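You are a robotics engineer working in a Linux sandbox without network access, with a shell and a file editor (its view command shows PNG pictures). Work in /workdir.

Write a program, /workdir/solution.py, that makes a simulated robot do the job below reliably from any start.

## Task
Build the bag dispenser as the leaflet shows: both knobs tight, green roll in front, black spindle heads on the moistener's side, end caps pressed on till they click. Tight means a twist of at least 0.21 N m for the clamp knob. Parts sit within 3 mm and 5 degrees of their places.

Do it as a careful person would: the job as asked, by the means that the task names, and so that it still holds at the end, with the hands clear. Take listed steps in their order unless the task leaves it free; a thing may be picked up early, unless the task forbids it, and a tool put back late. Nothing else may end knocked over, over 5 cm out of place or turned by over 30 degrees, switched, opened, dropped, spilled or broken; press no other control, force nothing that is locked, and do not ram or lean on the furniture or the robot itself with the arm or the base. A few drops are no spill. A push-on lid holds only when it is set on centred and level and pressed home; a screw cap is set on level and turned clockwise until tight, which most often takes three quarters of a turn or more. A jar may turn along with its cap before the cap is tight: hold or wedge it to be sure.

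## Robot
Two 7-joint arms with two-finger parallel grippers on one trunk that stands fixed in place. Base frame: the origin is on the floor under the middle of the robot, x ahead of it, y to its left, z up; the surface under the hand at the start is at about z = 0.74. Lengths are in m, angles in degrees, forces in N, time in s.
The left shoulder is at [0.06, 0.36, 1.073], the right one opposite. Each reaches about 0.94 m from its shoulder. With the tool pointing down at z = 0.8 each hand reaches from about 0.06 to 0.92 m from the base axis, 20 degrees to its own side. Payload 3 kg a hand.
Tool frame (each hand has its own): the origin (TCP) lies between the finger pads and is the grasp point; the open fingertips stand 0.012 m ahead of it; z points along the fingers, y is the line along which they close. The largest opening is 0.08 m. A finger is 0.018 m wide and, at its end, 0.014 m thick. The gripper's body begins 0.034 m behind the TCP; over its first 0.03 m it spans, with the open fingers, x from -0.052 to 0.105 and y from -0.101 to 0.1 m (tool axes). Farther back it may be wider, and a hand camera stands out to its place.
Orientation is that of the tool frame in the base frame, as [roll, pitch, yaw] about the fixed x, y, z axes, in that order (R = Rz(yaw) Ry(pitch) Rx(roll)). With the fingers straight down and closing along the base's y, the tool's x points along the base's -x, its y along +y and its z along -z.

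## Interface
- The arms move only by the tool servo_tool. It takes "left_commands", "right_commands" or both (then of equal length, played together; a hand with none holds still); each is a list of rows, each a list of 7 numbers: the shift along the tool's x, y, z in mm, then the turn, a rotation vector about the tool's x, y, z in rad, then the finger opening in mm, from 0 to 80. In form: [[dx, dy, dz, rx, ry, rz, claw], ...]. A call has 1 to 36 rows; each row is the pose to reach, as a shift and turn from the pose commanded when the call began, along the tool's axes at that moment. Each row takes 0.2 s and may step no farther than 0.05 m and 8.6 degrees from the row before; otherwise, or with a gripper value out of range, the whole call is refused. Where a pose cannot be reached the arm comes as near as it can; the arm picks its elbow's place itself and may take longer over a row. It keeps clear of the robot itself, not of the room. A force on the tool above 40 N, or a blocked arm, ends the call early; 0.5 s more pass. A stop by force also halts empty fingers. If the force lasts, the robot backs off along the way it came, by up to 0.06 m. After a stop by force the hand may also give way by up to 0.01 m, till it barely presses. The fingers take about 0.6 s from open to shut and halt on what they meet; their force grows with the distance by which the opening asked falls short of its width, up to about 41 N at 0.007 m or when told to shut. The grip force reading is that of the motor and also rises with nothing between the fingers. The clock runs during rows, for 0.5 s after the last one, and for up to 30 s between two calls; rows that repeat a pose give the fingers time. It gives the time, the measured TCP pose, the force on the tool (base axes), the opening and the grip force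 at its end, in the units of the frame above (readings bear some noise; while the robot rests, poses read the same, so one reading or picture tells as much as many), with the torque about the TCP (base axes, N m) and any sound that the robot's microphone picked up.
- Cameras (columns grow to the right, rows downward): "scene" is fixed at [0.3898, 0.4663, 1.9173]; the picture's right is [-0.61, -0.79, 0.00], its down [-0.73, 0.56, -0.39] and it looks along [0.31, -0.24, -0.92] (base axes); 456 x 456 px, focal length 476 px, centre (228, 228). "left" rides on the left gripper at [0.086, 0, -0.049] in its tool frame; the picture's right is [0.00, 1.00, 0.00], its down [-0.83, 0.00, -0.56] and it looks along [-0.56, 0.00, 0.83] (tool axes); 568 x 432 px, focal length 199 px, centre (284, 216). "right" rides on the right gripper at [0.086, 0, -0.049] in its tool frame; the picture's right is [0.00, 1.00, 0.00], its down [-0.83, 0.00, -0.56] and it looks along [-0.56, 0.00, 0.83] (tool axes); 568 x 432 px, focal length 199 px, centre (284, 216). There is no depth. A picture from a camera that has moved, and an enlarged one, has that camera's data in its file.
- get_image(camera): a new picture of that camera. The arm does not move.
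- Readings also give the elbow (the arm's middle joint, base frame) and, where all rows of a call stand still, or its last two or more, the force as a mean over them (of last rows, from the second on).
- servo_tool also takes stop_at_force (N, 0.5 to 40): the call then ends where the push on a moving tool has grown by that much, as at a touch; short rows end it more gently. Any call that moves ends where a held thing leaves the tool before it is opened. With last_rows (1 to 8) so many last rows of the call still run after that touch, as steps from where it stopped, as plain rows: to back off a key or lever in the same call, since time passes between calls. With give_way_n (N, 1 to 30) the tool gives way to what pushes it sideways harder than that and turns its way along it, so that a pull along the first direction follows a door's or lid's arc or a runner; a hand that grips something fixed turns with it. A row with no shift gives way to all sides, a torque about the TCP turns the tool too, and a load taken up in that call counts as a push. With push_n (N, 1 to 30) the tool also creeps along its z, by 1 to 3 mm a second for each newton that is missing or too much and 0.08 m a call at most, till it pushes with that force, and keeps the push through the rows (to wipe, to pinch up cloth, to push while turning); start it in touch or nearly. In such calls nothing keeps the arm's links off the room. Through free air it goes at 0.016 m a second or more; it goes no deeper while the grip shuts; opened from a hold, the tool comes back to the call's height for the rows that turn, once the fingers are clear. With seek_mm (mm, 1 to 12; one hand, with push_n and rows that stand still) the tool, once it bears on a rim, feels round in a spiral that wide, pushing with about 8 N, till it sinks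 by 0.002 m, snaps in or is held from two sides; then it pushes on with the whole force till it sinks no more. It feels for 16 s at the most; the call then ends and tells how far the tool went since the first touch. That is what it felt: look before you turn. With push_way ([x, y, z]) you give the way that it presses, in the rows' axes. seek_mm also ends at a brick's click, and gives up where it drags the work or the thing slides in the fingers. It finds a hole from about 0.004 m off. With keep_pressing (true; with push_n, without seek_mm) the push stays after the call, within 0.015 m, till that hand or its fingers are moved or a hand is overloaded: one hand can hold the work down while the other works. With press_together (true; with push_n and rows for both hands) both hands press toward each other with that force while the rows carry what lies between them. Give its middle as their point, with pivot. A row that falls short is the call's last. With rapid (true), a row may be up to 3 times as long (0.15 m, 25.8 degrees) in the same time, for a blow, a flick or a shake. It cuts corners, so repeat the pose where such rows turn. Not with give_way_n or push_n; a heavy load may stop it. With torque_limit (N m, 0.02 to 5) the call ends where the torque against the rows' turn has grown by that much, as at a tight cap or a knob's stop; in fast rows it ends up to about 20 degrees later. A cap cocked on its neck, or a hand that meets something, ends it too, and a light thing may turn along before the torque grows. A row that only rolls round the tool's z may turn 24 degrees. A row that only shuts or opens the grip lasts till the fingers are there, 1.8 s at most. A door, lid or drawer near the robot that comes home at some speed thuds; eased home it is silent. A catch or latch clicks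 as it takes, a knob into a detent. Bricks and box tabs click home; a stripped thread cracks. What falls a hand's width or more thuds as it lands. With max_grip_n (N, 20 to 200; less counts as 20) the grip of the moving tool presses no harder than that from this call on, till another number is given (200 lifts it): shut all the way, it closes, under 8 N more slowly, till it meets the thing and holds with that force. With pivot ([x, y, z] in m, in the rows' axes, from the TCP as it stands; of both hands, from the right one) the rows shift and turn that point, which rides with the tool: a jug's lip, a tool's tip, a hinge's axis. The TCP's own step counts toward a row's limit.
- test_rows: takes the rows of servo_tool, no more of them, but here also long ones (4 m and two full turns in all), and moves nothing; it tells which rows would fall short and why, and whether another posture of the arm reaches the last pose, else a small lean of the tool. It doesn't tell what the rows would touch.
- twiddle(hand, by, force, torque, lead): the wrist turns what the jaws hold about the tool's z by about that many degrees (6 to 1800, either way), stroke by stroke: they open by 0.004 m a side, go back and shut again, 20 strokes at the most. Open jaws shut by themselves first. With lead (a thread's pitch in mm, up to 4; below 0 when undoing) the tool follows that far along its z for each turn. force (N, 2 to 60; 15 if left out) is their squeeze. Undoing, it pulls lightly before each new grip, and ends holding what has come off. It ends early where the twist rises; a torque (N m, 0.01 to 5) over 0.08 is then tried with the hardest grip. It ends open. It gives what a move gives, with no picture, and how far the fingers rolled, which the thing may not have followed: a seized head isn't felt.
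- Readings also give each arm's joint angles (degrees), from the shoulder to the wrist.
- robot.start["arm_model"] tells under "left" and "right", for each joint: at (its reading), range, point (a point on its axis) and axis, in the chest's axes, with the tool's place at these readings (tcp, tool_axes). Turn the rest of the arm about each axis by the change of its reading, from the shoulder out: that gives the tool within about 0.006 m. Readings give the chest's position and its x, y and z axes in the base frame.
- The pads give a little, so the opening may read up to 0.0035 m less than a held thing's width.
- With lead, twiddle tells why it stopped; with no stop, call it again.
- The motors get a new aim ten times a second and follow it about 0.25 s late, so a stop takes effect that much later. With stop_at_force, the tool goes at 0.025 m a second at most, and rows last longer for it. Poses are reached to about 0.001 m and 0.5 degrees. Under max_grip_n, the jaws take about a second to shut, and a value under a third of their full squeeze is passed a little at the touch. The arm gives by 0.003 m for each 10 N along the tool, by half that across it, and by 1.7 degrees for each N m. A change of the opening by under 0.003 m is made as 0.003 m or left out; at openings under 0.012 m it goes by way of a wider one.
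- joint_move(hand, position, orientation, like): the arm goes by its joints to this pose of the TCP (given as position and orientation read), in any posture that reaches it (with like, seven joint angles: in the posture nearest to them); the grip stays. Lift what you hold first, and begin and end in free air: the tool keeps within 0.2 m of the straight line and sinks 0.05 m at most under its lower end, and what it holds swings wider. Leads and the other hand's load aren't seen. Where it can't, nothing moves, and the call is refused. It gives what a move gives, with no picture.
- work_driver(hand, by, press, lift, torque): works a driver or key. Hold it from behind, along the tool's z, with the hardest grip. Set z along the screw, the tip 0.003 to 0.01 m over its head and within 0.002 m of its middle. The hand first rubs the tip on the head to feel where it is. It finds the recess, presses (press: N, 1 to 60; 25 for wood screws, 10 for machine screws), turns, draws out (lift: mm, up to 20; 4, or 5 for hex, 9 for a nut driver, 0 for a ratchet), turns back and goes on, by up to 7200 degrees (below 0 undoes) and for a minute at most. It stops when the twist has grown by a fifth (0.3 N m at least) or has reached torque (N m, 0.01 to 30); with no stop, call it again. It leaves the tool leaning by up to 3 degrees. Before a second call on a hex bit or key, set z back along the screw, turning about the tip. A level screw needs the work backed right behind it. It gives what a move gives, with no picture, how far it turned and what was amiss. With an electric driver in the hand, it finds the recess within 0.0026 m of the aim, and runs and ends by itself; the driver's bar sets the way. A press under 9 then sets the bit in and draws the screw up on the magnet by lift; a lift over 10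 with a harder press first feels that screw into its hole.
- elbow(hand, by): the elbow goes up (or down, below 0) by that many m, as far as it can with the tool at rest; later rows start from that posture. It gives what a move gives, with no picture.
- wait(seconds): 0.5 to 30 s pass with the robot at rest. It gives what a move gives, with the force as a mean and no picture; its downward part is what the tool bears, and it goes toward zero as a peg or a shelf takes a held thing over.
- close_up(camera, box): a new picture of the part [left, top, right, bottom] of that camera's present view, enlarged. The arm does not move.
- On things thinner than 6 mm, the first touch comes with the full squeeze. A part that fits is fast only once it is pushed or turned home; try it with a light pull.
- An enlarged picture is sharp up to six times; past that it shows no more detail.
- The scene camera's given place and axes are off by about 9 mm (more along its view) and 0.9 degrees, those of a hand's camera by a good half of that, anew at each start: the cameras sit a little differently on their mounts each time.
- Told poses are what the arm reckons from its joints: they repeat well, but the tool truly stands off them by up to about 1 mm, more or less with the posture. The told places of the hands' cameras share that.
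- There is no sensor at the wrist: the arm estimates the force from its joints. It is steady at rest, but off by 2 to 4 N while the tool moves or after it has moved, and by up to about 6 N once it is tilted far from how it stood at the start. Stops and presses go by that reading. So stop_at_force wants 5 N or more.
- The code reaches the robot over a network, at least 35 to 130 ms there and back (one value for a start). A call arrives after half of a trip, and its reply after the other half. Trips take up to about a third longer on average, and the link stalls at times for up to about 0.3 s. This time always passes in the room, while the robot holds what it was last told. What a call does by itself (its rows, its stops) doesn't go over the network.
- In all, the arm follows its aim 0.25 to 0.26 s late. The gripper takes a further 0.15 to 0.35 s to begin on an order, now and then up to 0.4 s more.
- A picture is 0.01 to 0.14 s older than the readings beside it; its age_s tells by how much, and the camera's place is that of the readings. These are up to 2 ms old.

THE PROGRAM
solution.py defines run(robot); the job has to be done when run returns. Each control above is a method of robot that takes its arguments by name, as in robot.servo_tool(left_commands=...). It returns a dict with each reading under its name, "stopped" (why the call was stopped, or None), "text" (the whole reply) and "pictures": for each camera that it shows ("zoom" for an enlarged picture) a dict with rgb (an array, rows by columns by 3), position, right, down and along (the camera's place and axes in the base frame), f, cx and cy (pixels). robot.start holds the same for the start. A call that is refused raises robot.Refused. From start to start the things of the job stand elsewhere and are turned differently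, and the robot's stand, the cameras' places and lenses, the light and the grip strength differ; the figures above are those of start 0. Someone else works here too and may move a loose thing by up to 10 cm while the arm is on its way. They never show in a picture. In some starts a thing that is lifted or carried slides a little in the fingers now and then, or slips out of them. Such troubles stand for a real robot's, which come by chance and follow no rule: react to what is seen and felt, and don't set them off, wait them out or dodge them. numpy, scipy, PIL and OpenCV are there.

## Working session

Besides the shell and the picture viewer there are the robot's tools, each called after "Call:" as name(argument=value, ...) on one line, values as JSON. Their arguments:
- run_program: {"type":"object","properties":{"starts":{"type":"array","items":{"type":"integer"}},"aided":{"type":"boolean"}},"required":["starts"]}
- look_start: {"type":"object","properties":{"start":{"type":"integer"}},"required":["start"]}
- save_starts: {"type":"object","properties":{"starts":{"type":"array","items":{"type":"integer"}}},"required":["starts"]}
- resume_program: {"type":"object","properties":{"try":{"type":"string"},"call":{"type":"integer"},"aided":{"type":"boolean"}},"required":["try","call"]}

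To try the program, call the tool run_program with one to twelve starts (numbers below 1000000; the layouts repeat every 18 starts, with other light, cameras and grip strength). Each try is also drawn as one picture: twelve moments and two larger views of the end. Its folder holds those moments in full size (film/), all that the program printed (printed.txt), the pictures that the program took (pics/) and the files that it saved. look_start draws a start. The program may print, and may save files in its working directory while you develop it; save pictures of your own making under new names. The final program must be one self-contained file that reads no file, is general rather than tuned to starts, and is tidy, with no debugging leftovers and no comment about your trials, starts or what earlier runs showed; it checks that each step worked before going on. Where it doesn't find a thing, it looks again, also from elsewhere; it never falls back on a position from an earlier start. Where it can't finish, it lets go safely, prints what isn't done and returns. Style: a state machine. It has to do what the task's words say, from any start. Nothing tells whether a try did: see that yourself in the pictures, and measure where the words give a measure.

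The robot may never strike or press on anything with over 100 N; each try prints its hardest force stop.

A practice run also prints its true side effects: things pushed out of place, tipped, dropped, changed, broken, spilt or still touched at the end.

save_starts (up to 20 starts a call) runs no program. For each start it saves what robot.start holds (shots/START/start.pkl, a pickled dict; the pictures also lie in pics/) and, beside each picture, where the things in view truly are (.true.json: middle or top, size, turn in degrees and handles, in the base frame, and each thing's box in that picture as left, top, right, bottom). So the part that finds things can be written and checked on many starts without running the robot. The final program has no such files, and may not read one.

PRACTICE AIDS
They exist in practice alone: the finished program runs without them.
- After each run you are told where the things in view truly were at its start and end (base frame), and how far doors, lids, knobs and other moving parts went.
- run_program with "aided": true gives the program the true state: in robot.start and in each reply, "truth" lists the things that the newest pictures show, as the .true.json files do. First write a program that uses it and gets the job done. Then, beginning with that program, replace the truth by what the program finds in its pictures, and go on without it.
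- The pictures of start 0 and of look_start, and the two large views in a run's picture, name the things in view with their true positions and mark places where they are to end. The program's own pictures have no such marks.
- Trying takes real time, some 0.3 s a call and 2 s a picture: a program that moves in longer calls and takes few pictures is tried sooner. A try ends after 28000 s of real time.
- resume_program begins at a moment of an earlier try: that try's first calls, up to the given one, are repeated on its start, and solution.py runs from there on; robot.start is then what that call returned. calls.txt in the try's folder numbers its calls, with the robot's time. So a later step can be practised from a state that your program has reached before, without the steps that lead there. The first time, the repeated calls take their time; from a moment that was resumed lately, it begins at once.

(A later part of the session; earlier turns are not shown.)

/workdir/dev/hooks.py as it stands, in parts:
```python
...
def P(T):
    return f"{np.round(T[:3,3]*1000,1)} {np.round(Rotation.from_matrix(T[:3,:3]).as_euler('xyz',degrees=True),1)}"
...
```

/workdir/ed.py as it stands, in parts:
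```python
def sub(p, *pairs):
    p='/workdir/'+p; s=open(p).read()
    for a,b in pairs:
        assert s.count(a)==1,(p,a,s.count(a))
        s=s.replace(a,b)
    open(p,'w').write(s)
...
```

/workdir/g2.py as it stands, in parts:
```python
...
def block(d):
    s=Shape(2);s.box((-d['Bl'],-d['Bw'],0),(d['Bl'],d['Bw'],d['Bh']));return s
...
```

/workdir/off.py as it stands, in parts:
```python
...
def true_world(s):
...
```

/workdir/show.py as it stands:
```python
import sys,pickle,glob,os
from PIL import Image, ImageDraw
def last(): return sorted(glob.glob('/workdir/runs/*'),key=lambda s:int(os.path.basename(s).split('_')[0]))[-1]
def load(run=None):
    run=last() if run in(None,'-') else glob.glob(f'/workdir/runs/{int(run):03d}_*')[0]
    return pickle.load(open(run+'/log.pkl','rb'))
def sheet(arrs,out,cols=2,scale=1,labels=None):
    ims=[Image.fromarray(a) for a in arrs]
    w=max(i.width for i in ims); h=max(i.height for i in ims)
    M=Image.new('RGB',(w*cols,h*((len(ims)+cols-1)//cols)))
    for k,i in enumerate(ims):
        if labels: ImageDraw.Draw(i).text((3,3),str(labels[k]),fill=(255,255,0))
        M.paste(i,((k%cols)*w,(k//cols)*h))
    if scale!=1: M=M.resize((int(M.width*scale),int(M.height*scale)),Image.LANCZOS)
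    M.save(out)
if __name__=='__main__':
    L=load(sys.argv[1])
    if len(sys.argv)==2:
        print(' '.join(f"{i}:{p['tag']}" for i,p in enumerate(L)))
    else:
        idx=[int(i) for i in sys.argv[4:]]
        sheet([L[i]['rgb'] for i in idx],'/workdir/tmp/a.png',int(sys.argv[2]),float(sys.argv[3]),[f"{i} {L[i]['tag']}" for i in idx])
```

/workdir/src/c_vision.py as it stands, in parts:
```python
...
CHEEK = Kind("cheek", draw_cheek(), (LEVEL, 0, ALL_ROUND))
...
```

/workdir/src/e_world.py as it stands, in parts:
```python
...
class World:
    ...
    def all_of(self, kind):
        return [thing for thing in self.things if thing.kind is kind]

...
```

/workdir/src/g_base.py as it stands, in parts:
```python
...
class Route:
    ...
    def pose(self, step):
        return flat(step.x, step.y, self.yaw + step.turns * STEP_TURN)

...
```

```bash
cd /workdir && cat src/h_build.py src/i_job.py
```

```text
# ---------------------------------------------------------------- putting the parts together

AS_SEEN = np.array([0.002, 0.002, 0.001, 0.004, 0.004, 0.015])
ASTRAY = np.array([0.002, 0.002, 0.003, 0.01, 0.01, 0.015])
KNOB_SEAT, THREAD, PITCH, SWING, TIGHT = BASE_TOP + FOOT_TOP, 7.0, 1.25, 15.0, 0.21
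AXIS, HEAD_END, CAP_END, CAP_SNAP = BASE_TOP + HOLE[1], 85.0, 87.0, 2.3
GIVE, FINGER_PLAY = 0.3 * MM, 5.0
MOISTENER_PLACE = drawn(*RING, BASE_TOP)


def cheek_place(side):
    return drawn(side * WALL, 0, BASE_TOP, 90 - 90 * side)


def knob_place(side):
    return drawn(side * STUD, 0, KNOB_SEAT)


def roll_place(y):
    return drawn(0, y, AXIS - 4)


def spindle_place(y):
    return drawn(HEAD_END - 20, y, AXIS, 180)


def cap_place(y):
    return drawn(10 - CAP_END, y, AXIS - 0.7)


def plate_place(side):
    return drawn(0, side * NOTCH, BASE_TOP + NOTCH_FLOOR - LAP)


class Assembler(Hauler):
    block_home = None

    def sight(self, arm, spot, radius=0.05, part=None):
        """Measures a part or the load against the base, in a whole picture and a close one of a spot on the base."""
        self.base.move_to(flat(*self.base.pose[:2, 3], heading(self.base.pose[:3, 0])))
        views = [arm.look(), arm.look(apply(self.base.pose, np.array(spot) * MM), radius)]
        parts = [self.base] + [other for other in (part or arm.load,) if other]
        before = [part.pose for part in parts]
        fit(parts, views, self.things, ROUGH[2:] + FINE[2:], ASTRAY if part else AS_SEEN)
        log('   sight', *[f'{p.kind.name} {p.support:.2f} {D(inv(b) @ p.pose)}' for p, b in zip(parts, before)])  # DEV
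        for part in parts:
            if part.support < SURE:
                raise Lost(part)

    def offset(self, part, place):
        """By how much a part is off its place, along the axes of the base."""
        return (inv(self.base.pose) @ part.pose)[:3, 3] - place[:3, 3]

    def line_up(self, arm, place, like, offset, spot, radius=0.05):
        """Brings the load to an offset from its place on the base; gives the tool pose at the place itself."""
        for _ in range(3):
            self.sight(arm, spot, radius)
            tool = self.tool_for(arm, self.base.pose @ place, like)
            if gap(tool, like)[1] > 15 or self.room(arm, tool, arm.opening, [arm.load, arm.other.load]) < -1.5 * MM:
                raise Trouble(f"the {arm.load.kind.name} sits awry in the fingers")
            goal = shifted(tool, self.base.pose[:3, :3] @ offset)
            distance = gap(arm.pose, goal)[0]
            arm.move(goal, step=0.008)
            arm.settle(goal)
            if distance < 1.5 * MM:
                break
        return tool

    def seat(self, arm, place, like, entry, spot, slack=1.2 * MM):
        """Lowers the load into its place on the base, where it begins to engage at a height of entry."""
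        self.visit(arm, shifted(self.tool_for(arm, self.base.pose @ place, like), (entry + 0.018) * Z))
        for _ in range(3):
            tool = self.line_up(arm, place, like, (entry + 3 * MM) * Z, spot)
            arm.feel(tool[:3, 3] - arm.pose[:3, 3] - 3 * MM * Z, 8)
            log('   short', (arm.pose[:3, 3] - tool[:3, 3]) / MM)  # DEV
            if arm.pose[2, 3] - tool[2, 3] > slack:
                arm.play([arm.pose] * 4, push_n=10, seek_mm=3, push_way=(-arm.pose[2, :3]).tolist())
                log('   short', (arm.pose[:3, 3] - tool[:3, 3]) / MM)  # DEV
            if arm.pose[2, 3] - tool[2, 3] < slack:
                return
            arm.move(shifted(tool, (entry + 0.006) * Z), step=0.005)
        raise Trouble(f"the {arm.load.kind.name} does not go into its place")

    def mount(self, part, place):
        if part.holder:
            part.holder.let_go()
        part.pose = self.base.pose @ place
        self.base.riders.append(part)

    def leave(self, arm, place, spot):
        """Lets go of a seated part and looks whether it has stayed in its place."""
        part = arm.load
        self.release(arm)
        part.pose = self.base.pose @ place
        self.sight(arm, spot, part=part)
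        log('   left', part.kind.name, self.offset(part, place) / MM)  # DEV
        if np.linalg.norm(self.offset(part, place)) > 4 * MM:
            raise Trouble(f"the {part.kind.name} has not stayed in its place")
        self.mount(part, place)
        return part

    def fetch(self, kind, place, **wishes):
        """Takes up a loose part of a kind so that it can go to a place on the base."""
        target = self.base.pose @ place
        parts = sorted(self.loose(kind), key=lambda part: gap(part.pose, target)[0])
        for _ in range(2):
            for part in parts:
                plan = self.take(part, target, **wishes)
                if plan:
                    return part, plan
            self.relay(parts[0], target, wishes)
        raise Trouble(f"no hand can bring a {kind.name} to its place")

    def outward(self, side, lean=-90.0, aside=-1.0):
        """A test of whether a tool has its camera toward one end of the base, and leans and stands that way."""
        away, middle = side * self.base.pose[:3, 0], self.base.pose[:3, 3]
        return lambda tool: (unit(tool[:2, 0]) @ away[:2] > 0.9 and abs(tool[2, 1]) < 0.1
                             and -tool[:3, 2] @ away >= math.sin(math.radians(lean)) and (tool[:3, 3] - middle) @ away > aside)

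    def hand_for(self, side):
        return self.right if side > 0 else self.left

    def fit_cheek(self, side):
        place, spot = cheek_place(side), (side * 100, 0, 20)
        _, plan = self.fetch(CHEEK, place)
        self.seat(plan.arm, place, plan.place, 0.02, spot)
        self.leave(plan.arm, place, spot)

    def start_knob(self, side):
        arm, place = self.hand_for(side), knob_place(side) @ drawn(0, 0, THREAD)
        _, plan = self.fetch(KNOB, place, arms=[arm], needs=self.outward(side))
        self.seat(arm, place, plan.place, 0.008, (side * STUD, 0, 25), 1.5 * MM)
        return self.leave(arm, place, (side * STUD, 0, 25))

    def over_knob(self, side):
        return self.stud_tool(self.base.pose, side, 90 + 90 * side, 50)

    def wind(self, arm, home):
        """Five short strokes, since the cheek leaves the hand no room for long ones; gives the last one's twist."""
        stroke = [(-SWING, 37), (-SWING, 0), (0, 0), (SWING, 0), (SWING, 0), (SWING, 37), (0, 37)]
        arm.move(home)
        rows = [[0, 0, 0, 0, 0, math.radians(turn), claw] for turn, claw in (5 * stroke)[:-2]]
        stopped = arm.call("servo_tool", **{arm.name + "_commands": rows})["stopped"]
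        gripped, width = arm.torque[2], arm.opening
        arm.set_claw(37)
        if stopped or width < 0.024:
            raise Trouble("a knob cannot be turned")
        return gripped - arm.torque[2]

    def inspect(self, arm, part, place, spot, radius=0.04):
        """Measures by how much a mounted part is off its place, along the axes of the base."""
        self.base.riders.remove(part)
        try:
            self.sight(arm, spot, radius, part)
        finally:
            self.base.riders.append(part)
        return self.offset(part, place)

    def tighten(self, knob, side):
        """Winds a knob down until it is on its seat and holds against the twist, or sinks no more."""
        arm, place, spot = self.hand_for(side), knob_place(side), (side * STUD, 0, 30)
        self.visit(arm, shifted(self.over_knob(side), 0.03 * Z), 42)
        heights, twists = [self.inspect(arm, knob, place, spot)[2] / MM], []
        while len(twists) < 26:
            for _ in range(int(np.clip(heights[-1] / PITCH * 2.4, 1, 3))):
                twists.append(self.wind(arm, self.over_knob(side)))
            heights.append(self.inspect(arm, knob, place, spot)[2] / MM)
            log('   wound', np.array(heights), np.array(twists))  # DEV
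            holds = len(twists) > 2 and max(twists[-3:]) > TIGHT and np.median(twists[-3:]) > TIGHT / 2
            stalled = len(heights) > 4 and heights[-5] - heights[-1] < 0.6
            if heights[-1] < 0.8 and (holds or stalled):
                knob.pose = self.base.pose @ place
                return arm.move(self.over_knob(side), shifted(self.over_knob(side), 0.06 * Z), step=0.015)
        raise Trouble("a knob does not come tight")

    def hold_roll(self, kind, y):
        arm, place = self.left, drawn(0, y, AXIS + 1)
        _, plan = self.fetch(kind, place, arms=[arm], needs=self.outward(-1, 10, 0.015))
        self.visit(arm, shifted(self.tool_for(arm, self.base.pose @ place, plan.place), 0.075 * Z))
        tool = self.line_up(arm, place, plan.place, 0.066 * Z, (-WALL, y, 80))
        arm.move(tool, step=0.01)
        arm.settle(tool, 0.5 * MM)

    def thread(self, place, like):
        """Pushes the spindle in the right hand through both cheeks.

        Its tip is measured beside the hole, where the plain cheek lies behind it.
        """
        arm, along, y = self.right, self.base.pose[:3, 0], place[1, 3] / MM
        beside = np.array([0.153, math.copysign(0.016, y), 0])
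        self.visit(arm, shifted(self.tool_for(arm, self.base.pose @ place, like), self.base.pose[:3, :3] @ (beside + 0.01 * X)))
        for _ in range(3):
            tool = self.line_up(arm, place, like, beside, (WALL, 1.2 * y, AXIS), 0.035)
            ready = shifted(tool, 0.152 * along)
            arm.move(ready, step=0.008)
            arm.settle(ready)
            for force in (7, 9, 11):
                if not arm.feel(tool[:3, 3] + 0.005 * along - arm.pose[:3, 3], force, 4.5 * MM)["stopped"]:
                    if self.measure(arm, arm.load) and self.offset(arm.load, place)[0] < 0.012:
                        return arm.feel(-(self.offset(arm.load, place)[0] + 2 * MM) * along, 7)
                    break
            arm.move(shifted(ready, 0.005 * along), step=0.008)
        raise Trouble("a spindle does not go through")

    def hang_roll(self, kind, y):
        """The left hand holds a roll between the cheeks while the right hand pushes a spindle through it."""
        self.hold_roll(kind, y)
        roll = self.left.load
        spindle, plan = self.fetch(SPINDLE, spindle_place(y), arms=[self.right], needs=self.outward(1, 10))
        self.thread(spindle_place(y), plan.place)
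        self.mount(spindle, spindle_place(y))
        self.mount(roll, roll_place(y))
        self.release(self.right)
        self.release(self.left)

    def centre_roll(self, roll, y):
        """Slides a roll along its spindle to the middle between the cheeks."""
        arm = self.left
        over = lambda x, z: self.base.pose @ posture(np.array([x, y, z]) * MM, 0)
        self.visit(arm, over(0, AXIS + 70), 60)
        for _ in range(4):
            miss = self.inspect(arm, roll, roll_place(y), (-WALL / 2, y, AXIS + 20), 0.06)[0] / MM
            if abs(miss) < 1.5:
                return
            arm.move(over(miss, AXIS + 6), step=0.01)
            arm.set_claw(0)
            arm.move(over(0, AXIS + 7), step=0.002)
            arm.set_claw(60)
            roll.pose = self.base.pose @ roll_place(y)
            arm.move(over(0, AXIS + 70), step=0.015)
        raise Trouble(f"the {roll.kind.name} does not stay in the middle")

    def back_up(self, side, y, end):
        """Brings a hand's shut fingers up against one end of a spindle."""
        arm = self.hand_for(side)
        behind = lambda rise: self.base.pose @ posture(np.array([side * (end + 15), y, AXIS + 2 + rise]) * MM, 90 + 90 * side)
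        arm.set_claw(0)
        self.travel(arm, behind(30))
        self.sight(arm, (side * WALL, y, AXIS))
        arm.move(behind(0), step=0.01)
        arm.feel(-side * 0.009 * self.base.pose[:3, 0], 6)

    def set_cap(self, y):
        """Slips a cap over the tip of a spindle, while the right hand keeps the spindle from backing out."""
        arm, place, along = self.left, cap_place(y), self.base.pose[:3, 0]
        cap, plan = self.fetch(CAP, place, arms=[arm], needs=self.outward(-1))
        self.back_up(1, y, HEAD_END)
        self.travel(arm, shifted(self.tool_for(arm, self.base.pose @ place, plan.place), -0.03 * along))
        for _ in range(3):
            self.line_up(arm, place, plan.place, -0.019 * X, (-75, y, AXIS), 0.035)
            arm.feel(0.02 * along, 7)
            log('   cap', self.offset(cap, place) / MM)  # DEV
            if self.offset(cap, place)[0] > -4.5 * MM:
                return self.leave(arm, place @ drawn(-CAP_SNAP - 1, 0, 0), (-75, y, AXIS))
            arm.move(shifted(arm.pose, -0.018 * along), step=0.005)
        raise Trouble("a cap does not go over its spindle")

    def squeeze(self):
        """Both hands press toward each other, harder and harder, until a cap is heard to snap home."""
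        for force in (8, 14, 19, 23, 26, 29, 32, 34, 36, 38, 40, 44, 50):
            shifts = [GIVE * (arm.force + arm.side * force * self.base.pose[:3, 0]) for arm in self.arms]
            reply = self.left.call("servo_tool", **{arm.name + "_commands": arm.rows([shifted(arm.pose, shift)] * 3, arm.pose)
                                                    for arm, shift in zip(self.arms, shifts)})
            log('   squeeze', force, self.left.force, self.right.force, (inv(self.base.pose) @ self.left.pose)[:3, 3] / MM, (inv(self.base.pose) @ self.right.pose)[:3, 3] / MM)  # DEV
            snapped = any(sound in str(reply.get("heard")) for sound in ("snap", "click"))
            if snapped or reply["stopped"]:
                break
        for _ in range(2):
            shifts = [GIVE * arm.force - arm.side * 2 * MM * self.base.pose[:3, 0] for arm in self.arms]
            self.left.call("servo_tool", **{arm.name + "_commands": arm.rows([shifted(arm.pose, shift)] * 3, arm.pose)
                                            for arm, shift in zip(self.arms, shifts)})
        return snapped

    def press_cap(self, cap, y):
        """Presses a cap home between the shut fingers of both hands."""
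        if gap(self.right.pose, self.base.pose @ spindle_place(y))[0] > 0.035:
            self.back_up(1, y, HEAD_END)
        self.back_up(-1, y, CAP_END + CAP_SNAP)
        snapped = self.squeeze()
        for arm in self.arms:
            arm.move(shifted(arm.pose, 0.04 * Z), step=0.015)
        miss = self.inspect(self.left, cap, cap_place(y), (-75, y, AXIS))[0] / MM
        log('   cap', snapped, miss)  # DEV
        if not snapped and miss < -CAP_SNAP:
            raise Trouble("a cap does not click home")

    def slide_block(self, y, z, by):
        """Sets open fingers side by side at a place on the plate block and moves them straight across its length."""
        block = self.block

        def tool(lean, ahead=0.0):
            return block.pose @ posture(np.array([0, y + ahead, z]) * MM, 90, (lean, 0, 0))

        options = [(max(arm.strain(tool(lean)), arm.strain(tool(lean, by))) + lean / 400, arm, lean)
                   for arm in self.arms for lean in (14, 20, 26, 32, 38) if self.room(arm, tool(lean), 0.08) > 1 * MM]
        if not options:
            raise Trouble("no hand can get at the plate block")
        _, arm, lean = min(options, key=lambda option: option[0])
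        self.visit(arm, tool(lean) @ drawn(0, 0, -HOVER / MM), 80)
        if not self.measure(arm, block, ROUGH):
            raise Lost(block)
        self.block_home = block.pose if self.block_home is None else self.block_home
        start, end, eased = tool(lean), tool(lean, by), tool(lean, by - math.copysign(4, by))
        log('slide', by, lean, P(start))  # DEV
        arm.move(start, step=0.01)
        arm.move(end, step=0.006)
        arm.move(eased, eased @ drawn(0, 0, -HOVER / MM), step=0.012)
        block.move_to(block.pose @ drawn(0, by - math.copysign(FINGER_PLAY, by), 0))
        if not self.measure(arm, block, (9, 7) + ROUGH):
            raise Lost(block)

    def draw_near(self, plate, place):
        """Hooks behind the tongue bar and draws the block nearer, if a plate in it is out of easy reach."""
        block, stands = self.block, self.block.pose
        for way in range(0, 160 if plate in block.riders else 0, 10):
            block.move_to(stands @ drawn(0, -way, 0))
            plan = self.choose(plate, self.base.pose @ place)
            block.move_to(stands)
            if plan and plan.arm.strain(plan.pick) < (0.6 if way else 0.85):
                if way:
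                    self.slide_block(-9, 38, -way - FINGER_PLAY)
                return

    def push_back(self):
        """Pushes the block back to where it stood before it was drawn near."""
        for _ in range(3):
            way = 0 if self.block_home is None else (inv(self.block.pose) @ self.block_home)[1, 3] / MM
            if way < 15:
                return
            self.slide_block(-68, 19, way + FINGER_PLAY)
        raise Trouble("the plate block does not go back to its place")

    def fit_plate(self, kind, side):
        _, plan = self.fetch(kind, plate_place(side))
        spot = math.copysign(WALL, plan.place[:3, 0] @ self.base.pose[:3, 0]), side * NOTCH, 90
        self.seat(plan.arm, plate_place(side), plan.place, 0.027, spot, 4 * MM)
        self.leave(plan.arm, plate_place(side), spot)

    def fit_moistener(self):
        _, plan = self.fetch(MOISTENER, MOISTENER_PLACE)
        self.seat(plan.arm, MOISTENER_PLACE, plan.place, 0.007, (*RING, 14))
        self.leave(plan.arm, MOISTENER_PLACE, (*RING, 14))


# ---------------------------------------------------------------- the job

class State(enum.Enum):
    SURVEY = "find all the parts"
    BASE = "turn the base toward the robot"
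    CHEEKS = "set the cheeks on the base"
    KNOBS = "screw both knobs tight"
    ROLLS = "hang the rolls on their spindles"
    CAPS = "press the end caps on"
    PLATES = "set the notice plate and the tongue bar in their notches"
    MOISTENER = "put the moistener in its ring"
    INSPECT = "check the finished dispenser"
    RECOVER = "clear the hands"
    GIVE_UP = "stop safely"
    END = "end"


STEPS = list(State)[1:list(State).index(State.INSPECT) + 1]
ROLLS = ((RED_ROLL, HOLE[0]), (GREEN_ROLL, -HOLE[0]))
PATIENCE, MOST_HAULS = 6, 30


class Job(Assembler):
    """The state machine. Each state skips what is already done, so after any trouble the job begins again at SURVEY."""

    def __init__(self, robot):
        super().__init__(robot)
        self.setbacks = collections.Counter()
        self.step, self.hauls = STEPS[0], 0
        self.fast = set()

    def run(self):
        state = State.SURVEY
        while state is not State.END:
            self.step = state if state in STEPS else self.step
            log('STATE', state.name)  # DEV
            try:
                state = getattr(self, "on_" + state.name.lower())()
            except Trouble as trouble:
                print(f"While trying to {state.value}: {trouble}.")
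                log('TROUBLE', state.name, trouble)  # DEV
                self.setbacks[state] += 1
                state = State.RECOVER if self.setbacks[state] < PATIENCE else State.GIVE_UP
            if self.base: snap(self, state.name)  # DEV

    def fitted(self, kind, place):
        return next((part for part in self.base.riders
                     if part.kind is kind and np.linalg.norm(self.offset(part, place)) < 0.012), None)

    def on_survey(self):
        views = self.tour(0.04 * (0, 1, -1)[self.setbacks[State.SURVEY] % 3])
        missing = self.retake_stock(views) if self.base else self.take_stock(views)
        report(self)  # DEV
        if missing:
            raise Trouble("not found: " + ", ".join(kind.name for kind in missing))
        return State.BASE

    def on_base(self):
        if self.base.riders or self.square_base():
            return State.CHEEKS
        self.hauls += 1
        return State.BASE if self.hauls < MOST_HAULS else State.GIVE_UP

    def on_cheeks(self):
        for side in (1, -1):
            if not self.fitted(CHEEK, cheek_place(side)):
                self.fit_cheek(side)
        return State.KNOBS

    def on_knobs(self):
        for side in (1, -1):
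            knob = self.fitted(KNOB, knob_place(side)) or self.start_knob(side)
            if knob not in self.fast:
                self.tighten(knob, side)
                self.fast.add(knob)
        return State.ROLLS

    def on_rolls(self):
        for kind, y in ROLLS:
            if not self.fitted(kind, roll_place(y)):
                self.hang_roll(kind, y)
        return State.CAPS

    def on_caps(self):
        for _, y in ROLLS:
            cap = self.fitted(CAP, cap_place(y)) or self.set_cap(y)
            if cap not in self.fast:
                self.press_cap(cap, y)
                self.fast.add(cap)
        if not self.fitted(NOTICE, plate_place(1)):
            for kind, y in ROLLS:
                self.centre_roll(self.fitted(kind, roll_place(y)), y)
        return State.PLATES

    def on_plates(self):
        for kind, side in ((NOTICE, 1), (TONGUE, -1)):
            if not self.fitted(kind, plate_place(side)):
                self.draw_near(self.all_of(kind)[0], plate_place(side))
                self.fit_plate(kind, side)
        self.push_back()
        return State.MOISTENER

    def on_moistener(self):
        if not self.fitted(MOISTENER, MOISTENER_PLACE):
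            self.fit_moistener()
        return State.INSPECT

    def on_inspect(self):
        """Looks at the dispenser from both ends and measures every part against the base."""
        views = []
        for side in (1, -1):
            arm = self.hand_for(side)
            self.visit(arm, self.base.pose @ posture(np.array([side * 90, 0, 190]) * MM, 90 + 90 * side), 80)
            views.append(arm.look())
            self.park(arm)
        fit([self.base], views, self.things, ROUGH[2:] + FINE[2:], AS_SEEN)
        for part in self.base.riders:
            before = part.pose
            fit([part], views, self.things, ROUGH[2:] + FINE[2:], ASTRAY)
            log('   final', part.kind.name, round(part.support, 2), D(inv(before) @ part.pose))  # DEV
            part.pose = before
        print("The dispenser is built.")
        return State.END

    def clear_hands(self):
        for arm in sorted(self.arms, key=lambda arm: arm.load is not None):
            if arm.load:
                self.unload(arm)
            elif arm.pose[2, 3] < TABLE + 0.16:
                self.release(arm)
            self.park(arm)

    def on_recover(self):
        self.clear_hands()
        return State.SURVEY

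    def on_give_up(self):
        print("Not done: " + "; ".join(step.value for step in STEPS[STEPS.index(self.step):]) + ".")
        try:
            self.clear_hands()
        except Trouble as trouble:
            print(f"The hands could not be cleared: {trouble}.")
        return State.END


def run(robot):
    Job(robot).run()
```

```bash
cd /workdir && cat dev/hooks.py kin.py lg.sh off.py ed.py; cat dev/m_x.py | head -50; ls runs | tail -20
```

```text
# ================= DEV HOOKS =================
import pickle, os, time as _time
np.set_printoptions(suppress=True, precision=2, linewidth=200)
DEV = dict(world=None, n=0, calls=0, t=0)
KINDS = {k.name: k for k in list(globals().values()) if isinstance(k, Kind) and k is not FULL_BLOCK}
def P(T):
    return f"{np.round(T[:3,3]*1000,1)} {np.round(Rotation.from_matrix(T[:3,:3]).as_euler('xyz',degrees=True),1)}"
def D(T):
    v = untwist(T); return f"{np.round(v[:3]*1000,2)} {np.round(np.degrees(v[3:]),2)}"
def log(*a): print(f"[{DEV['calls']} {DEV['t']:.0f}s v{DEV['n']}]", *a, flush=True)
_look = Arm.look
def look(self, *a, **k):
    v = _look(self, *a, **k); DEV['calls'] += 1
    os.makedirs('v', exist_ok=True); w = DEV['world']
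    pickle.dump(dict(rgb=v.rgb, f=v.focal, c=v.centre, tool=v.tool, name=self.name, opening=self.opening, mount=self.mount, tone=self.table_tone,
                     things=[(t.kind.name, t.pose, t.holder and t.holder.name) for t in w.things] if w else []), open(f"v/{DEV['n']:03d}.pkl", 'wb'))
    v.id = DEV['n']; DEV['n'] += 1
    return v
Arm.look = look
_call = Arm.call
def call(self, control, **k):
    r = _call(self, control, **k); DEV['calls'] += 1; DEV['t'] = r['time_s']
    opts = {a: b for a, b in k.items() if 'commands' not in a}
    if r['stopped'] or r.get('heard') or opts or DEV.get('verbose'):
        log('   ', self.name, control, opts, P(self.pose), 'F', self.force, 'M', self.torque, 'w', round(self.opening*1000,1), r[self.name+'_finger_force'], '|', r['stopped'], {a: b for a, b in r.items() if a not in DEV['keys'] and 'joints allow' not in a and 'stopped in' not in a and 'mean force' not in a})
    return r
Arm.call = call
_winit = World.__init__
def winit(self, robot):
    _winit(self, robot); DEV['world'] = self; DEV['keys'] = set(robot.start) | {'truth'}
World.__init__ = winit
def report(w):
    for t in w.things: log('    stock', t.kind.name, np.round(t.middle*1000,1), P(t.pose), round(t.support,2))
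    for a in w.arms: log('    mount', a.name, D(inv(MOUNT) @ a.mount))
def snap(w, tag):
    """state for resume_program, keyed by the number of calls made so far"""
    idx = {id(t): k for k, t in enumerate(w.things)}
    st = dict(top=tuple(w.top), things=[(t.kind.name, t.kind is FULL_BLOCK, t.pose, t.holder and t.holder.name, [idx[id(r)] for r in t.riders]) for t in w.things],
              arms=[(a.mount, a.table_tone, a.claw, a.width, a.pose, a.opening) for a in w.arms], calls=DEV['calls'], extra=dict(fast=[idx[id(t)] for t in getattr(w, 'fast', ()) if id(t) in idx], home=w.block_home))
    os.makedirs('s', exist_ok=True); pickle.dump(st, open(f"s/{DEV['calls']}.pkl", 'wb')); log('SNAP', tag)
def restore(w, path):
    st = pickle.load(open(path, 'rb')); w.top = TableTop(*st.get('top', (0.552,-.5,.65))); DEV['calls'] = st['calls']
    w.things = [Part(BLOCK if n == 'plate block' else KINDS[n], p) for n, full, p, h, r in st['things']]
    for t, (n, full, p, h, r) in zip(w.things, st['things']):
        t.riders = [w.things[k] for k in r]
        if h: t.holder = getattr(w, h); t.holder.load = t
    for a, v in zip(w.arms, st['arms']): a.mount, a.table_tone, a.claw, a.width, a.pose, a.opening = v
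    w.base = w.all_of(BASE)[0]
    w.block = w.all_of(BLOCK)[0]
    if st['extra']: w.fast = {w.things[k] for k in st['extra']['fast']}; w.block_home = st['extra']['home']
_ainit = Arm.__init__
def ainit(self, robot, name):
    if name + '_position' not in robot.start:
        robot.start.update({h + k: v for h in HANDS for k, v in (('_position', [0,0,0]), ('_orientation', [0,0,0]), ('_gripper_width', 0.0), ('_contact_force', [0,0,0]), ('_torque', [0,0,0]))})
    _ainit(self, robot, name)
Arm.__init__ = ainit
_measure = World.measure
def measure(self, arm, part, *a, **k):
    b = part.pose; ok = _measure(self, arm, part, *a, **k)
    log('   measure', arm.name, part.kind.name, 'held' if part.holder else '', round(part.support, 2), D(inv(b) @ part.pose))
    return ok
World.measure = measure
import builtins
_out = open('log.txt', 'w') if __name__ != '__main__' and 'TOP' not in globals() and not os.path.exists('/workdir/tmp/offline.%d' % os.getpid()) and os.getcwd() != '/workdir' else None
def log(*a):
    line = ' '.join(map(str, (f"[{DEV['calls']} {DEV['t']:.0f}s v{DEV['n']}]", *a)))
    print(line, file=_out, flush=True)
# offline kinematic harness: whole job on true layouts, no vision, no physics
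from off import *
import time, traceback
QUIET = os.environ.get('V') is None
LINES = []
def log(*a):
    line = ' '.join(map(str, a)); LINES.append(line)
    if not QUIET: print(line, flush=True)
import off
for k, v in dict(log=log, snap=lambda *a: None, report=lambda *a: None).items(): setattr(off, k, v)
class Refused(Exception): pass
class Fake:
    Refused = Refused
    def __init__(self, w): self.w = w; self.t = 0; self.calls = 0; self.warn = collections.Counter(); self.picks = 0; self.held = {}
    def width(self, arm, pose):
        pts = np.stack(np.meshgrid([-6, 0, 6], np.arange(-40, 40.1, .5), [-4, 2, 8, 11]), -1).reshape(-1, 3) * MM
        pts = pts[np.abs(pts[:, 1]) <= arm.opening / 2 + 1e-4]
        ys = [pts[t.shape.distance(apply(inv(t.pose) @ pose, pts)) < 0, 1] for t in self.w.things]
        ys = np.concatenate(ys); return float(np.ptp(ys)) if len(ys) else 0.0
    def servo_tool(self, **k):
        r = dict(stopped=None, time_s=self.t, text='x'); self.calls += 1
        for a in self.w.arms:
            pose, opening = a.pose, a.opening; rows = k.get(a.name + '_commands')
            if rows:
                assert 1 <= len(rows) <= 36
                prev = a.pose
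                for n, row in enumerate(rows):
                    pose = a.pose @ twist(np.r_[np.array(row[:3]) * MM, row[3:6]]); d, an = gap(prev, pose); prev = pose
                    if d > .0501 or an > 8.6: raise Refused(f'step {d} {an}')
                    where = next(f.name for f in traceback.extract_stack()[::-1] if f.name not in ('servo_tool', 'call', 'play', 'move', 'travel', 'visit', 'settle', 'feel', 'set_claw', '<genexpr>')) if n == 0 else where
                    if a.strain(pose) > 1.15: self.warn[f'strain {where}'] += 1
                    if n % 2 == 0 or n == len(rows) - 1:
                        if clearance(a.hand(), pose, a.other.hand(), a.other.pose) < 0.012: self.warn[f'hands {where}'] += 1
                        if where not in ('haul', 'slide_block', 'back_up', 'centre_roll', 'seat', 'put_down', 'set_cap', 'press_cap', 'release', 'grasp'):
                            if self.w.room(a, pose, a.opening, [a.load]) < -1 * MM: self.warn[f'room {where}'] += 1
                self.t += .2 * len(rows) + .5
                claw = rows[-1][6] * MM
                opening = claw if claw > 0 else a.opening if a.load else self.width(a, pose)
            r.update({a.name + '_position': pose[:3, 3], a.name + '_orientation': Rotation.from_matrix(pose[:3, :3]).as_euler('xyz', degrees=True),
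                      a.name + '_gripper_width': opening, a.name + '_contact_force': [0, 0, 0], a.name + '_torque': [0, 0, 0], a.name + '_finger_force': 0})
        return r
class Dry(Job):
    def measure(self, *a, **k): return True
    def sight(self, *a, **k): pass
    def on_survey(self): self.tour(); return State.BASE
    def tighten(self, knob, side):
        arm = self.hand_for(side); self.visit(arm, shifted(self.over_knob(side), 0.03 * Z), 42); arm.move(self.over_knob(side)); knob.pose = self.base.pose @ knob_place(side)
        arm.move(shifted(self.over_knob(side), 0.06 * Z))
    def squeeze(self): return True
    def inspect(self, *a, **k): return np.zeros(3)
    def on_inspect(self): self.done = True; return State.END
Arm.look = lambda *a, **k: None
Arm.call = off._call
def dry(s):
    t = true_world(s); w = Dry(t.left.robot); w.things, w.base, w.block, w.top = t.things, t.base, t.block, t.top; w.done = False
    for c in w.all_of(CAP):
        if c.pose[1, 0] > 0: c.pose = c.pose @ drawn(0, 0, 0, 180)
    rb = Fake(w)
    for a in w.arms: a.robot = rb
    LINES.clear(); return w, rb
def summary(s, w, rb, t0):
    takes = [l.split()[1] for l in LINES if l.startswith('take')]
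    print(s, 'OK ' if w.done else 'FAIL', f'{time.time()-t0:.0f}s sim {rb.t:.0f} hauls', sum('haul' in l for l in LINES), 'takes', len(takes), dict(collections.Counter(takes) - collections.Counter(cheek=2, knob=2, red=1, green=1, spindle=2, end=2, notice=1, tongue=1, moistener=1)),
          dict(rb.warn), set(l[:110] for l in LINES if 'TROUBLE' in l), flush=True)
if __name__ == '__main__':
    import io, contextlib
    for s in map(int, sys.argv[1:]):
        t0 = time.time(); w, rb = dry(s)
        with contextlib.redirect_stdout(io.StringIO() if QUIET else sys.stdout): w.run()
        summary(s, w, rb, t0)
#!/bin/bash
# lg.sh RUN_start from to [extra grep -v]
grep -v "SNAP\|stock\|mount \|trials\|servo_tool {} .*None\|${4:-zzzz}" runs/$1/log.txt | awk -v a=${2:-0} -v b=${3:-99999} '{c=substr($1,2)+0; if(c>=a&&c<=b)print}' | sed 's/  */ /g; s/stopped in row/row/; s/the force on the tool changed by as much as was asked.*/touch/; s/\[ /[/g' | cut -c1-${W:-170}
# offline helpers: exec the sources, load logged views
import glob,os,sys,pickle,json,types
exec(''.join(open(f).read() for f in sorted(glob.glob('/workdir/src/*.py'))))
exec(open('/workdir/dev/hooks.py').read())
from show import sheet
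TOP=[c for c in list(globals().values()) if isinstance(c,type) and issubclass(c,World)][-1]
def rundir(r):
    if r in(None,'-'):return sorted(glob.glob('/workdir/runs/*'),key=lambda s:int(os.path.basename(s).split('_')[0]))[-1]
    r=str(r).split('.')
    return sorted(glob.glob(f'/workdir/runs/{int(r[0]):03d}_*'+(f'start{r[1]}' if r[1:] else '')))[0]
def fake(start=0):
    rb=types.SimpleNamespace(start=pickle.load(open(f'/workdir/shots/{start}/start.pkl','rb')));return TOP(rb)
def views(r,ids,w=None,restore=True):
    w=w or fake();out=[]
    for i in ids:
        d=pickle.load(open(f'{rundir(r)}/v/{i:03d}.pkl','rb'));a=getattr(w,d['name']);a.pose=d['tool'];a.opening=d['opening']
        if restore:
            a.mount=d['mount'];a.table_tone=d['tone'];w.things=[Part(KINDS[n],p) for n,p,h in d['things']]
            for t,(n,p,h) in zip(w.things,d['things']):t.holder=h and getattr(w,h)
        v=View(a,dict(rgb=d['rgb'],f=d['f'],cx=d['c'][0]+.5,cy=d['c'][1]+.5));v.id=i;out.append(v)
    return w,out
def draw(v,things,r=10):
    im=v.rgb.copy()
    for t in things:
        p=apply(t.pose,t.shape.seen_from(apply(inv(t.pose),v.camera[:3,3]))[0]);px,_,ok=v.shows(p,things)
        for u in px[ok]:cv2.circle(im,(int(u[0]*16),int(u[1]*16)),r,(255,0,255),-1,cv2.LINE_AA,4)
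    return im
def over(vs,things,cols=2,scale=1,out='/workdir/tmp/a.png'):sheet([draw(v,things) for v in vs],out,cols,scale,[v.id for v in vs])
def truth(s):
    T={}
    for c in ['scene','left','right']:
        for t in json.load(open(f'/workdir/shots/{s%18}/pics/000_{c}.true.json'))['things']:T[(t['name'],tuple(t['centre']))]=t
    return list(T.values())
if __name__=='__main__':
    # off.py RUN cols scale [raw] ids..  : logged views with the model as it stood when each was taken
    raw='raw' in sys.argv;ids=[int(a) for a in sys.argv[4:] if a!='raw'];ims=[]
    for i in ids:
        w,(v,)=views(sys.argv[1],[i]);ims.append(v.rgb if raw else draw(v,w.things))
    sheet(ims,'/workdir/tmp/a.png',int(sys.argv[2]),float(sys.argv[3]),ids)
COL=dict(table=(90,60,40),grey=(220,220,220),black=(60,60,160),wood=(200,170,90),green=(0,200,0),blue=(0,200,255),red=(255,0,0),orange=(255,140,0))
def maskim(v):
    im=np.zeros_like(v.rgb)
    for k,c in COL.items():im[v.masks[k]]=c
    im[~v.past_hand]//=3
    return im
def true_world(s):
    w=fake(s%18);w.top=TableTop(.552,-.5,.65)
    for t in truth(s):
        n,c,y=t['name'],t['centre'],t['yaw'];F=flat(c[0],c[1],y)
        k={'dispenser base':(BASE,drawn(0,0,0)),'dispenser cheek':(CHEEK,drawn(-28.5,0,0)),'clamp knob':(KNOB,drawn(0,0,0)),'roll spindle':(SPINDLE,drawn(0,-63,26,90) if np.cos(np.radians(y))>0 else drawn(0,63,26,-90)),
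           'red produce roll':(RED_ROLL,drawn(0,0,25.8,90)),'green produce roll':(GREEN_ROLL,drawn(0,0,25.8,90)),'finger moistener':(MOISTENER,drawn(0,0,0)),'end cap':(CAP,drawn(0,0,11.2,90)),
           'spindle rest':(REST,drawn(0,0,0)),'tongue bar':(FULL_BLOCK,drawn(0,28,0))}.get(n)
        if k:w.things.append(Part(k[0],F@k[1]))
    w.things.append(Part(LEAFLET,flat(.96,-.05,0)@LEAFLET.rests[0][0]))
    w.base=w.all_of(BASE)[0]
    if w.all_of(FULL_BLOCK):w.unpack(w.all_of(FULL_BLOCK)[0])
    return w
def sub(p, *pairs):
    p='/workdir/'+p; s=open(p).read()
    for a,b in pairs:
        assert s.count(a)==1,(p,a,s.count(a))
        s=s.replace(a,b)
    open(p,'w').write(s)
def between(p, a, b, new):
    p='/workdir/'+p; s=open(p).read(); i=s.index(a); j=s.index(b,i) if b else len(s)
    open(p,'w').write(s[:i]+new+s[j:])
def run(robot):
    w = Assembler(robot); restore(w, '/workdir/runs/038_start25/s/504.pkl')
    block = w.all_of(BLOCK)[0]; home = block.pose
    w.slide_block(block, -9, 38, -75); snap(w, 'drawn')
    for kind, side in ((NOTICE, 1), (TONGUE, -1)):
        w.fit_plate(kind, side); snap(w, 'plate')
    w.push_back(block, home); snap(w, 'pushed')
    w.fit_moistener(); snap(w, 'moist')
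    for a in w.arms: w.park(a)
024_start25
025_start25
026_start25
027_start25
028_start25
029_start25
030_start25
031_start25
032_start25
033_start25
034_start25
035_start25
036_start25
037_start25
038_start25
039_start25
040_start36
040_start39
040_start41
040_start44
```

View /workdir/start0/pics/000_scene.png

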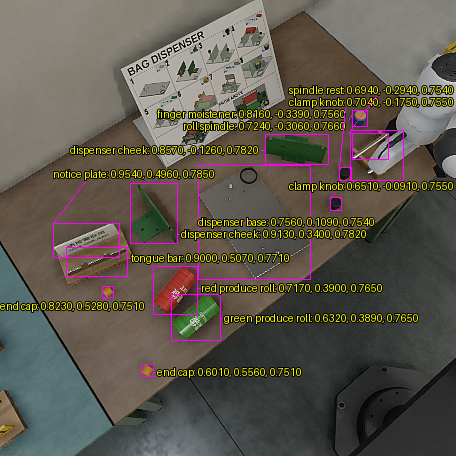

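```bash
cd /workdir && V=1 python3 kin.py 1 2>&1 | cut -c1-170 | grep -v haul | head -30; V=1 python3 kin.py 3 2>&1 | cut -c1-170 | head -30
```

```text
STATE SURVEY
STATE BASE
route 97 [] [703.  84. 740.] [ 0.  0. 57.]
STATE BASE
STATE CHEEKS
take cheek right [ 834.  -109.5  815. ] [-180.   12. -180.] [661.7  35.9 823. ] [ 180.   12. -178.]
   short [ 0.  0. -3.]
   left cheek [ 0. -0.  0.]
take cheek left [894.5 151.5 815. ] [150.  -0.  87.] [657.4 160.8 823. ] [-180.    0. -178.]
While trying to set the cheeks on the base: the cheek is not where it was thought to be.
TROUBLE CHEEKS the cheek is not where it was thought to be
STATE RECOVER
STATE SURVEY
STATE BASE
STATE CHEEKS
take cheek left [894.5 151.5 815. ] [150.  -0.  87.] [657.4 160.8 823. ] [-180.    0. -178.]
While trying to set the cheeks on the base: the cheek is not where it was thought to be.
TROUBLE CHEEKS the cheek is not where it was thought to be
STATE RECOVER
STATE SURVEY
STATE BASE
STATE CHEEKS
take cheek left [894.5 151.5 815. ] [150.  -0.  87.] [657.4 160.8 823. ] [-180.    0. -178.]
While trying to set the cheeks on the base: the cheek is not where it was thought to be.
TROUBLE CHEEKS the cheek is not where it was thought to be
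STATE RECOVER
STATE SURVEY
STATE BASE
STATE CHEEKS
take cheek left [894.5 151.5 815. ] [150.  -0.  87.] [657.4 160.8 823. ] [-180.    0. -178.]
STATE SURVEY
STATE BASE
route 77 [] [769.  58. 740.] [ 0.  0. 55.]
   haul 4 (-1, 0) left 270 0.0 [0 0 0] 0.0 [667.8 -86.6 766. ] [180.   0. 145.]
   haul 4 (0, -1) left 0 0.0 [0 0 0] 0.0 [603.9 -20.3 766. ] [-180.    0. -145.]
   haul 5 (-1, 0) left 270 0.0 [0 0 0] 0.0 [542.1 -65.4 766. ] [180.   0. 125.]
   haul 7 (0, -1) left 0 0.0 [0 0 0] 0.0 [496.3  86.1 766. ] [-180.    0. -180.]
   haul 3 (0, -1) left 0 0.0 [0 0 0] 0.0 [505.5 153.4 766. ] [-180.    0.  165.]
   haul 2 (0, -1) left 0 0.0 [0 0 0] 0.0 [521.3 195.9 766. ] [180.   0. 155.]
   haul 3 (1, 0) left 90 0.0 [0 0 0] 0.0 [562.8 174.8 766. ] [-180.    0. -115.]
   haul 3 (1, 0) left 90 0.0 [0 0 0] 0.0 [603.6 155.8 766. ] [-180.    0. -115.]
   haul 5 (1, 0) left 90 0.0 [0 0 0] 0.0 [671.6 124.1 766. ] [ 180.    0. -115.]
   haul 7 (0, 1) left 0 0.0 [0 0 0] 0.0 [650.  -31.8 766. ] [ 180.    0. -170.]
   haul 7 (-1, 0) left 270 0.0 [0 0 0] 0.0 [544.9 -48.8 766. ] [180.   0. 100.]
   haul 4 (-1, 0) left 270 0.0 [0 0 0] 0.0 [485.8 -59.2 766. ] [180.   0. 100.]
   haul 3 (0, -1) left 180 0.0 [0 0 0] 0.0 [484.4  10.4 766. ] [180.   0.  -5.]
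   haul 3 (0, -1) left 180 0.0 [0 0 0] 0.0 [499.5  76.6 766. ] [180.   0. -20.]
   haul 3 (0, -1) left 180 0.0 [0 0 0] 0.0 [531.2 136.6 766. ] [180.   0. -35.]
   haul 3 (0, -1) left 195 15.0 [0 0 0] 0.0 [577.3 186.4 766. ] [180.   0. -35.]
   haul 2 (0, -1) left 210 30.0 [0 0 0] 0.0 [614.6 212.2 766. ] [180.   0. -30.]
   haul 3 (1, 0) left 270 0.0 [0 0 0] 0.0 [636.6 171.1 766. ] [180.   0.  30.]
   haul 2 (0, -1) left 0 0.0 [0 0 0] 0.0 [678.3 192.1 766. ] [180.   0. 110.]
   haul 4 (0, -1) right 180 0.0 [0 0 0] 0.0 [665.2 -40.3 766. ] [-180.    0.  -90.]
STATE BASE
STATE CHEEKS
take cheek right [ 852.4 -261.   815. ] [180.  12. 156.] [666.7  12.3 823. ] [180.  12.   0.]
   short [ 0. -0. -3.]
   left cheek [-0.  0.  0.]
While trying to set the cheeks on the base: there is no place to which a hand can bring the cheek.
TROUBLE CHEEKS there is no place to which a hand can bring the cheek
```

```bash
cd /workdir && python3 - <<'E'
from ed import *
sub('kin.py',("ys = np.concatenate(ys); return float(np.ptp(ys)) if len(ys) else 0.0",
"""for t, y in zip(self.w.things, ys):
            if t.kind is CHEEK and len(y): return 0.005
        ys = np.concatenate(ys); return float(np.ptp(ys)) if len(ys) else 0.0"""))
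E
python3 - <<'E'
from off import *
for s in range(18):
    w=true_world(s)
    print(s, [ (P(c.pose), round(min(np.linalg.norm(c.pose[:2,3]-a.shoulder[:2]) for a in w.arms),3)) for c in w.all_of(CHEEK)], P(w.block.pose) if w.block else None)
E
ls shots shots/3 shots/3/pics
```

```text
0 [('[ 838.3 -104.5  740. ] [  0.   0. -49.]', np.float64(0.819)), ('[912.  311.5 740. ] [ 0.  0. 88.]', np.float64(0.853))] [927.4 501.2 740. ] [   0.    0. -102.]
1 [('[ 834.  -109.5  740. ] [  0.   0. -90.]', np.float64(0.814)), ('[894.5 151.5 740. ] [ 0.  0. -3.]', np.float64(0.86))] [852.8 452.6 740. ] [  0.   0. -97.]
2 [('[ 815.1 -106.5  740. ] [ 0.  0. 33.]', np.float64(0.797)), ('[891.4 351.2 740. ] [  0.   0. 103.]', np.float64(0.831))] [901.9 566.3 740. ] [   0.    0. -117.]
3 [('[ 852.4 -261.   740. ] [ 0.  0. 66.]', np.float64(0.799)), ('[929.8 389.  740. ] [ 0.  0. -8.]', np.float64(0.87))] [834. 438. 740.] [  0.   0. -90.]
4 [('[856.5 -97.5 740. ] [  0.   0. -91.]', np.float64(0.839)), ('[885.5 298.5 740. ] [ 0.  0. 93.]', np.float64(0.828))] [856.7 493.5 740. ] [   0.    0. -126.]
5 [('[ 825.5 -247.5  740. ] [  0.   0. -87.]', np.float64(0.774)), ('[905.4  93.  740. ] [ 0.  0. 66.]', np.float64(0.887))] [853.8 376.4 740. ] [  0.   0. -83.]
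6 [('[ 878.6 -176.   740. ] [   0.    0. -114.]', np.float64(0.839)), ('[949.5 260.5 740. ] [  0.   0. -87.]', np.float64(0.895))] [854.4 404.2 740. ] [   0.    0. -115.]
7 [('[ 876.5 -135.5  740. ] [ 0.  0. 89.]', np.float64(0.847)), ('[940.6 305.7 740. ] [  0.   0. -22.]', np.float64(0.882))] [861.7 504.9 740. ] [   0.    0. -118.]
8 [('[ 843.5 -139.5  740. ] [  0.   0. -93.]', np.float64(0.814)), ('[943.6 235.8 740. ] [ 0.  0. 62.]', np.float64(0.892))] [924.2 461.8 740. ] [  0.   0. -76.]
9 [('[ 881.5 -178.5  740. ] [0. 0. 3.]', np.float64(0.841)), ('[890.5 338.7 740. ] [ 0.  0. 83.]', np.float64(0.831))] [909.9 537.3 740. ] [   0.    0. -117.]
10 [('[ 891.5 -135.6  740. ] [  0.   0. -85.]', np.float64(0.861)), ('[946.5 286.  740. ] [0. 0. 2.]', np.float64(0.89))] [838. 456. 740.] [  0.   0. -90.]
11 [('[ 880.  -189.5  740. ] [  0.   0. -90.]', np.float64(0.838)), ('[938.6 198.1 740. ] [ 0.  0. 27.]', np.float64(0.893))] [866.1 465.  740. ] [   0.    0. -111.]
12 [('[ 851.9 -202.4  740. ] [  0.   0. 117.]', np.float64(0.807)), ('[867.5 298.7 740. ] [ 0.  0. 97.]', np.float64(0.81))] [915.9 498.3 740. ] [   0.    0. -106.]
13 [('[841.  -78.7 740. ] [  0.   0. -84.]', np.float64(0.83)), ('[869.  345.5 740. ] [ 0.  0. 90.]', np.float64(0.809))] [863.  533.5 740. ] [  0.   0. -68.]
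14 [('[ 876.  -266.4  740. ] [ 0.  0. 86.]', np.float64(0.821)), ('[820.9 277.5 740. ] [0. 0. 9.]', np.float64(0.765))] [820.  486.5 740. ] [  0.   0. -91.]
15 [('[677.5 -87.4 740. ] [  0.   0. -64.]', np.float64(0.675)), ('[880.  196.5 740. ] [ 0.  0. 88.]', np.float64(0.836))] [835.3 382.7 740. ] [   0.    0. -103.]
16 [('[ 849.  -209.3  740. ] [ 0.  0. 96.]', np.float64(0.803)), ('[920.1 255.4 740. ] [  0.   0. -74.]', np.float64(0.866))] [882.9 502.1 740. ] [  0.   0. -55.]
17 [('[ 824.6 -212.7  740. ] [ 0.  0. 22.]', np.float64(0.779)), ('[871.  195.7 740. ] [ 0.  0. 84.]', np.float64(0.828))] [919.9 443.3 740. ] [   0.    0. -106.]
shots:
0
1
10
11
12
13
14
15
16
17
18
2
25
3
36
4
43
5
6
7
8
9

shots/3:
pics
start.pkl

shots/3/pics:
000_left.json
000_left.png
000_left.true.json
000_right.json
000_right.png
000_right.true.json
000_scene.json
000_scene.png
000_scene.true.json
```

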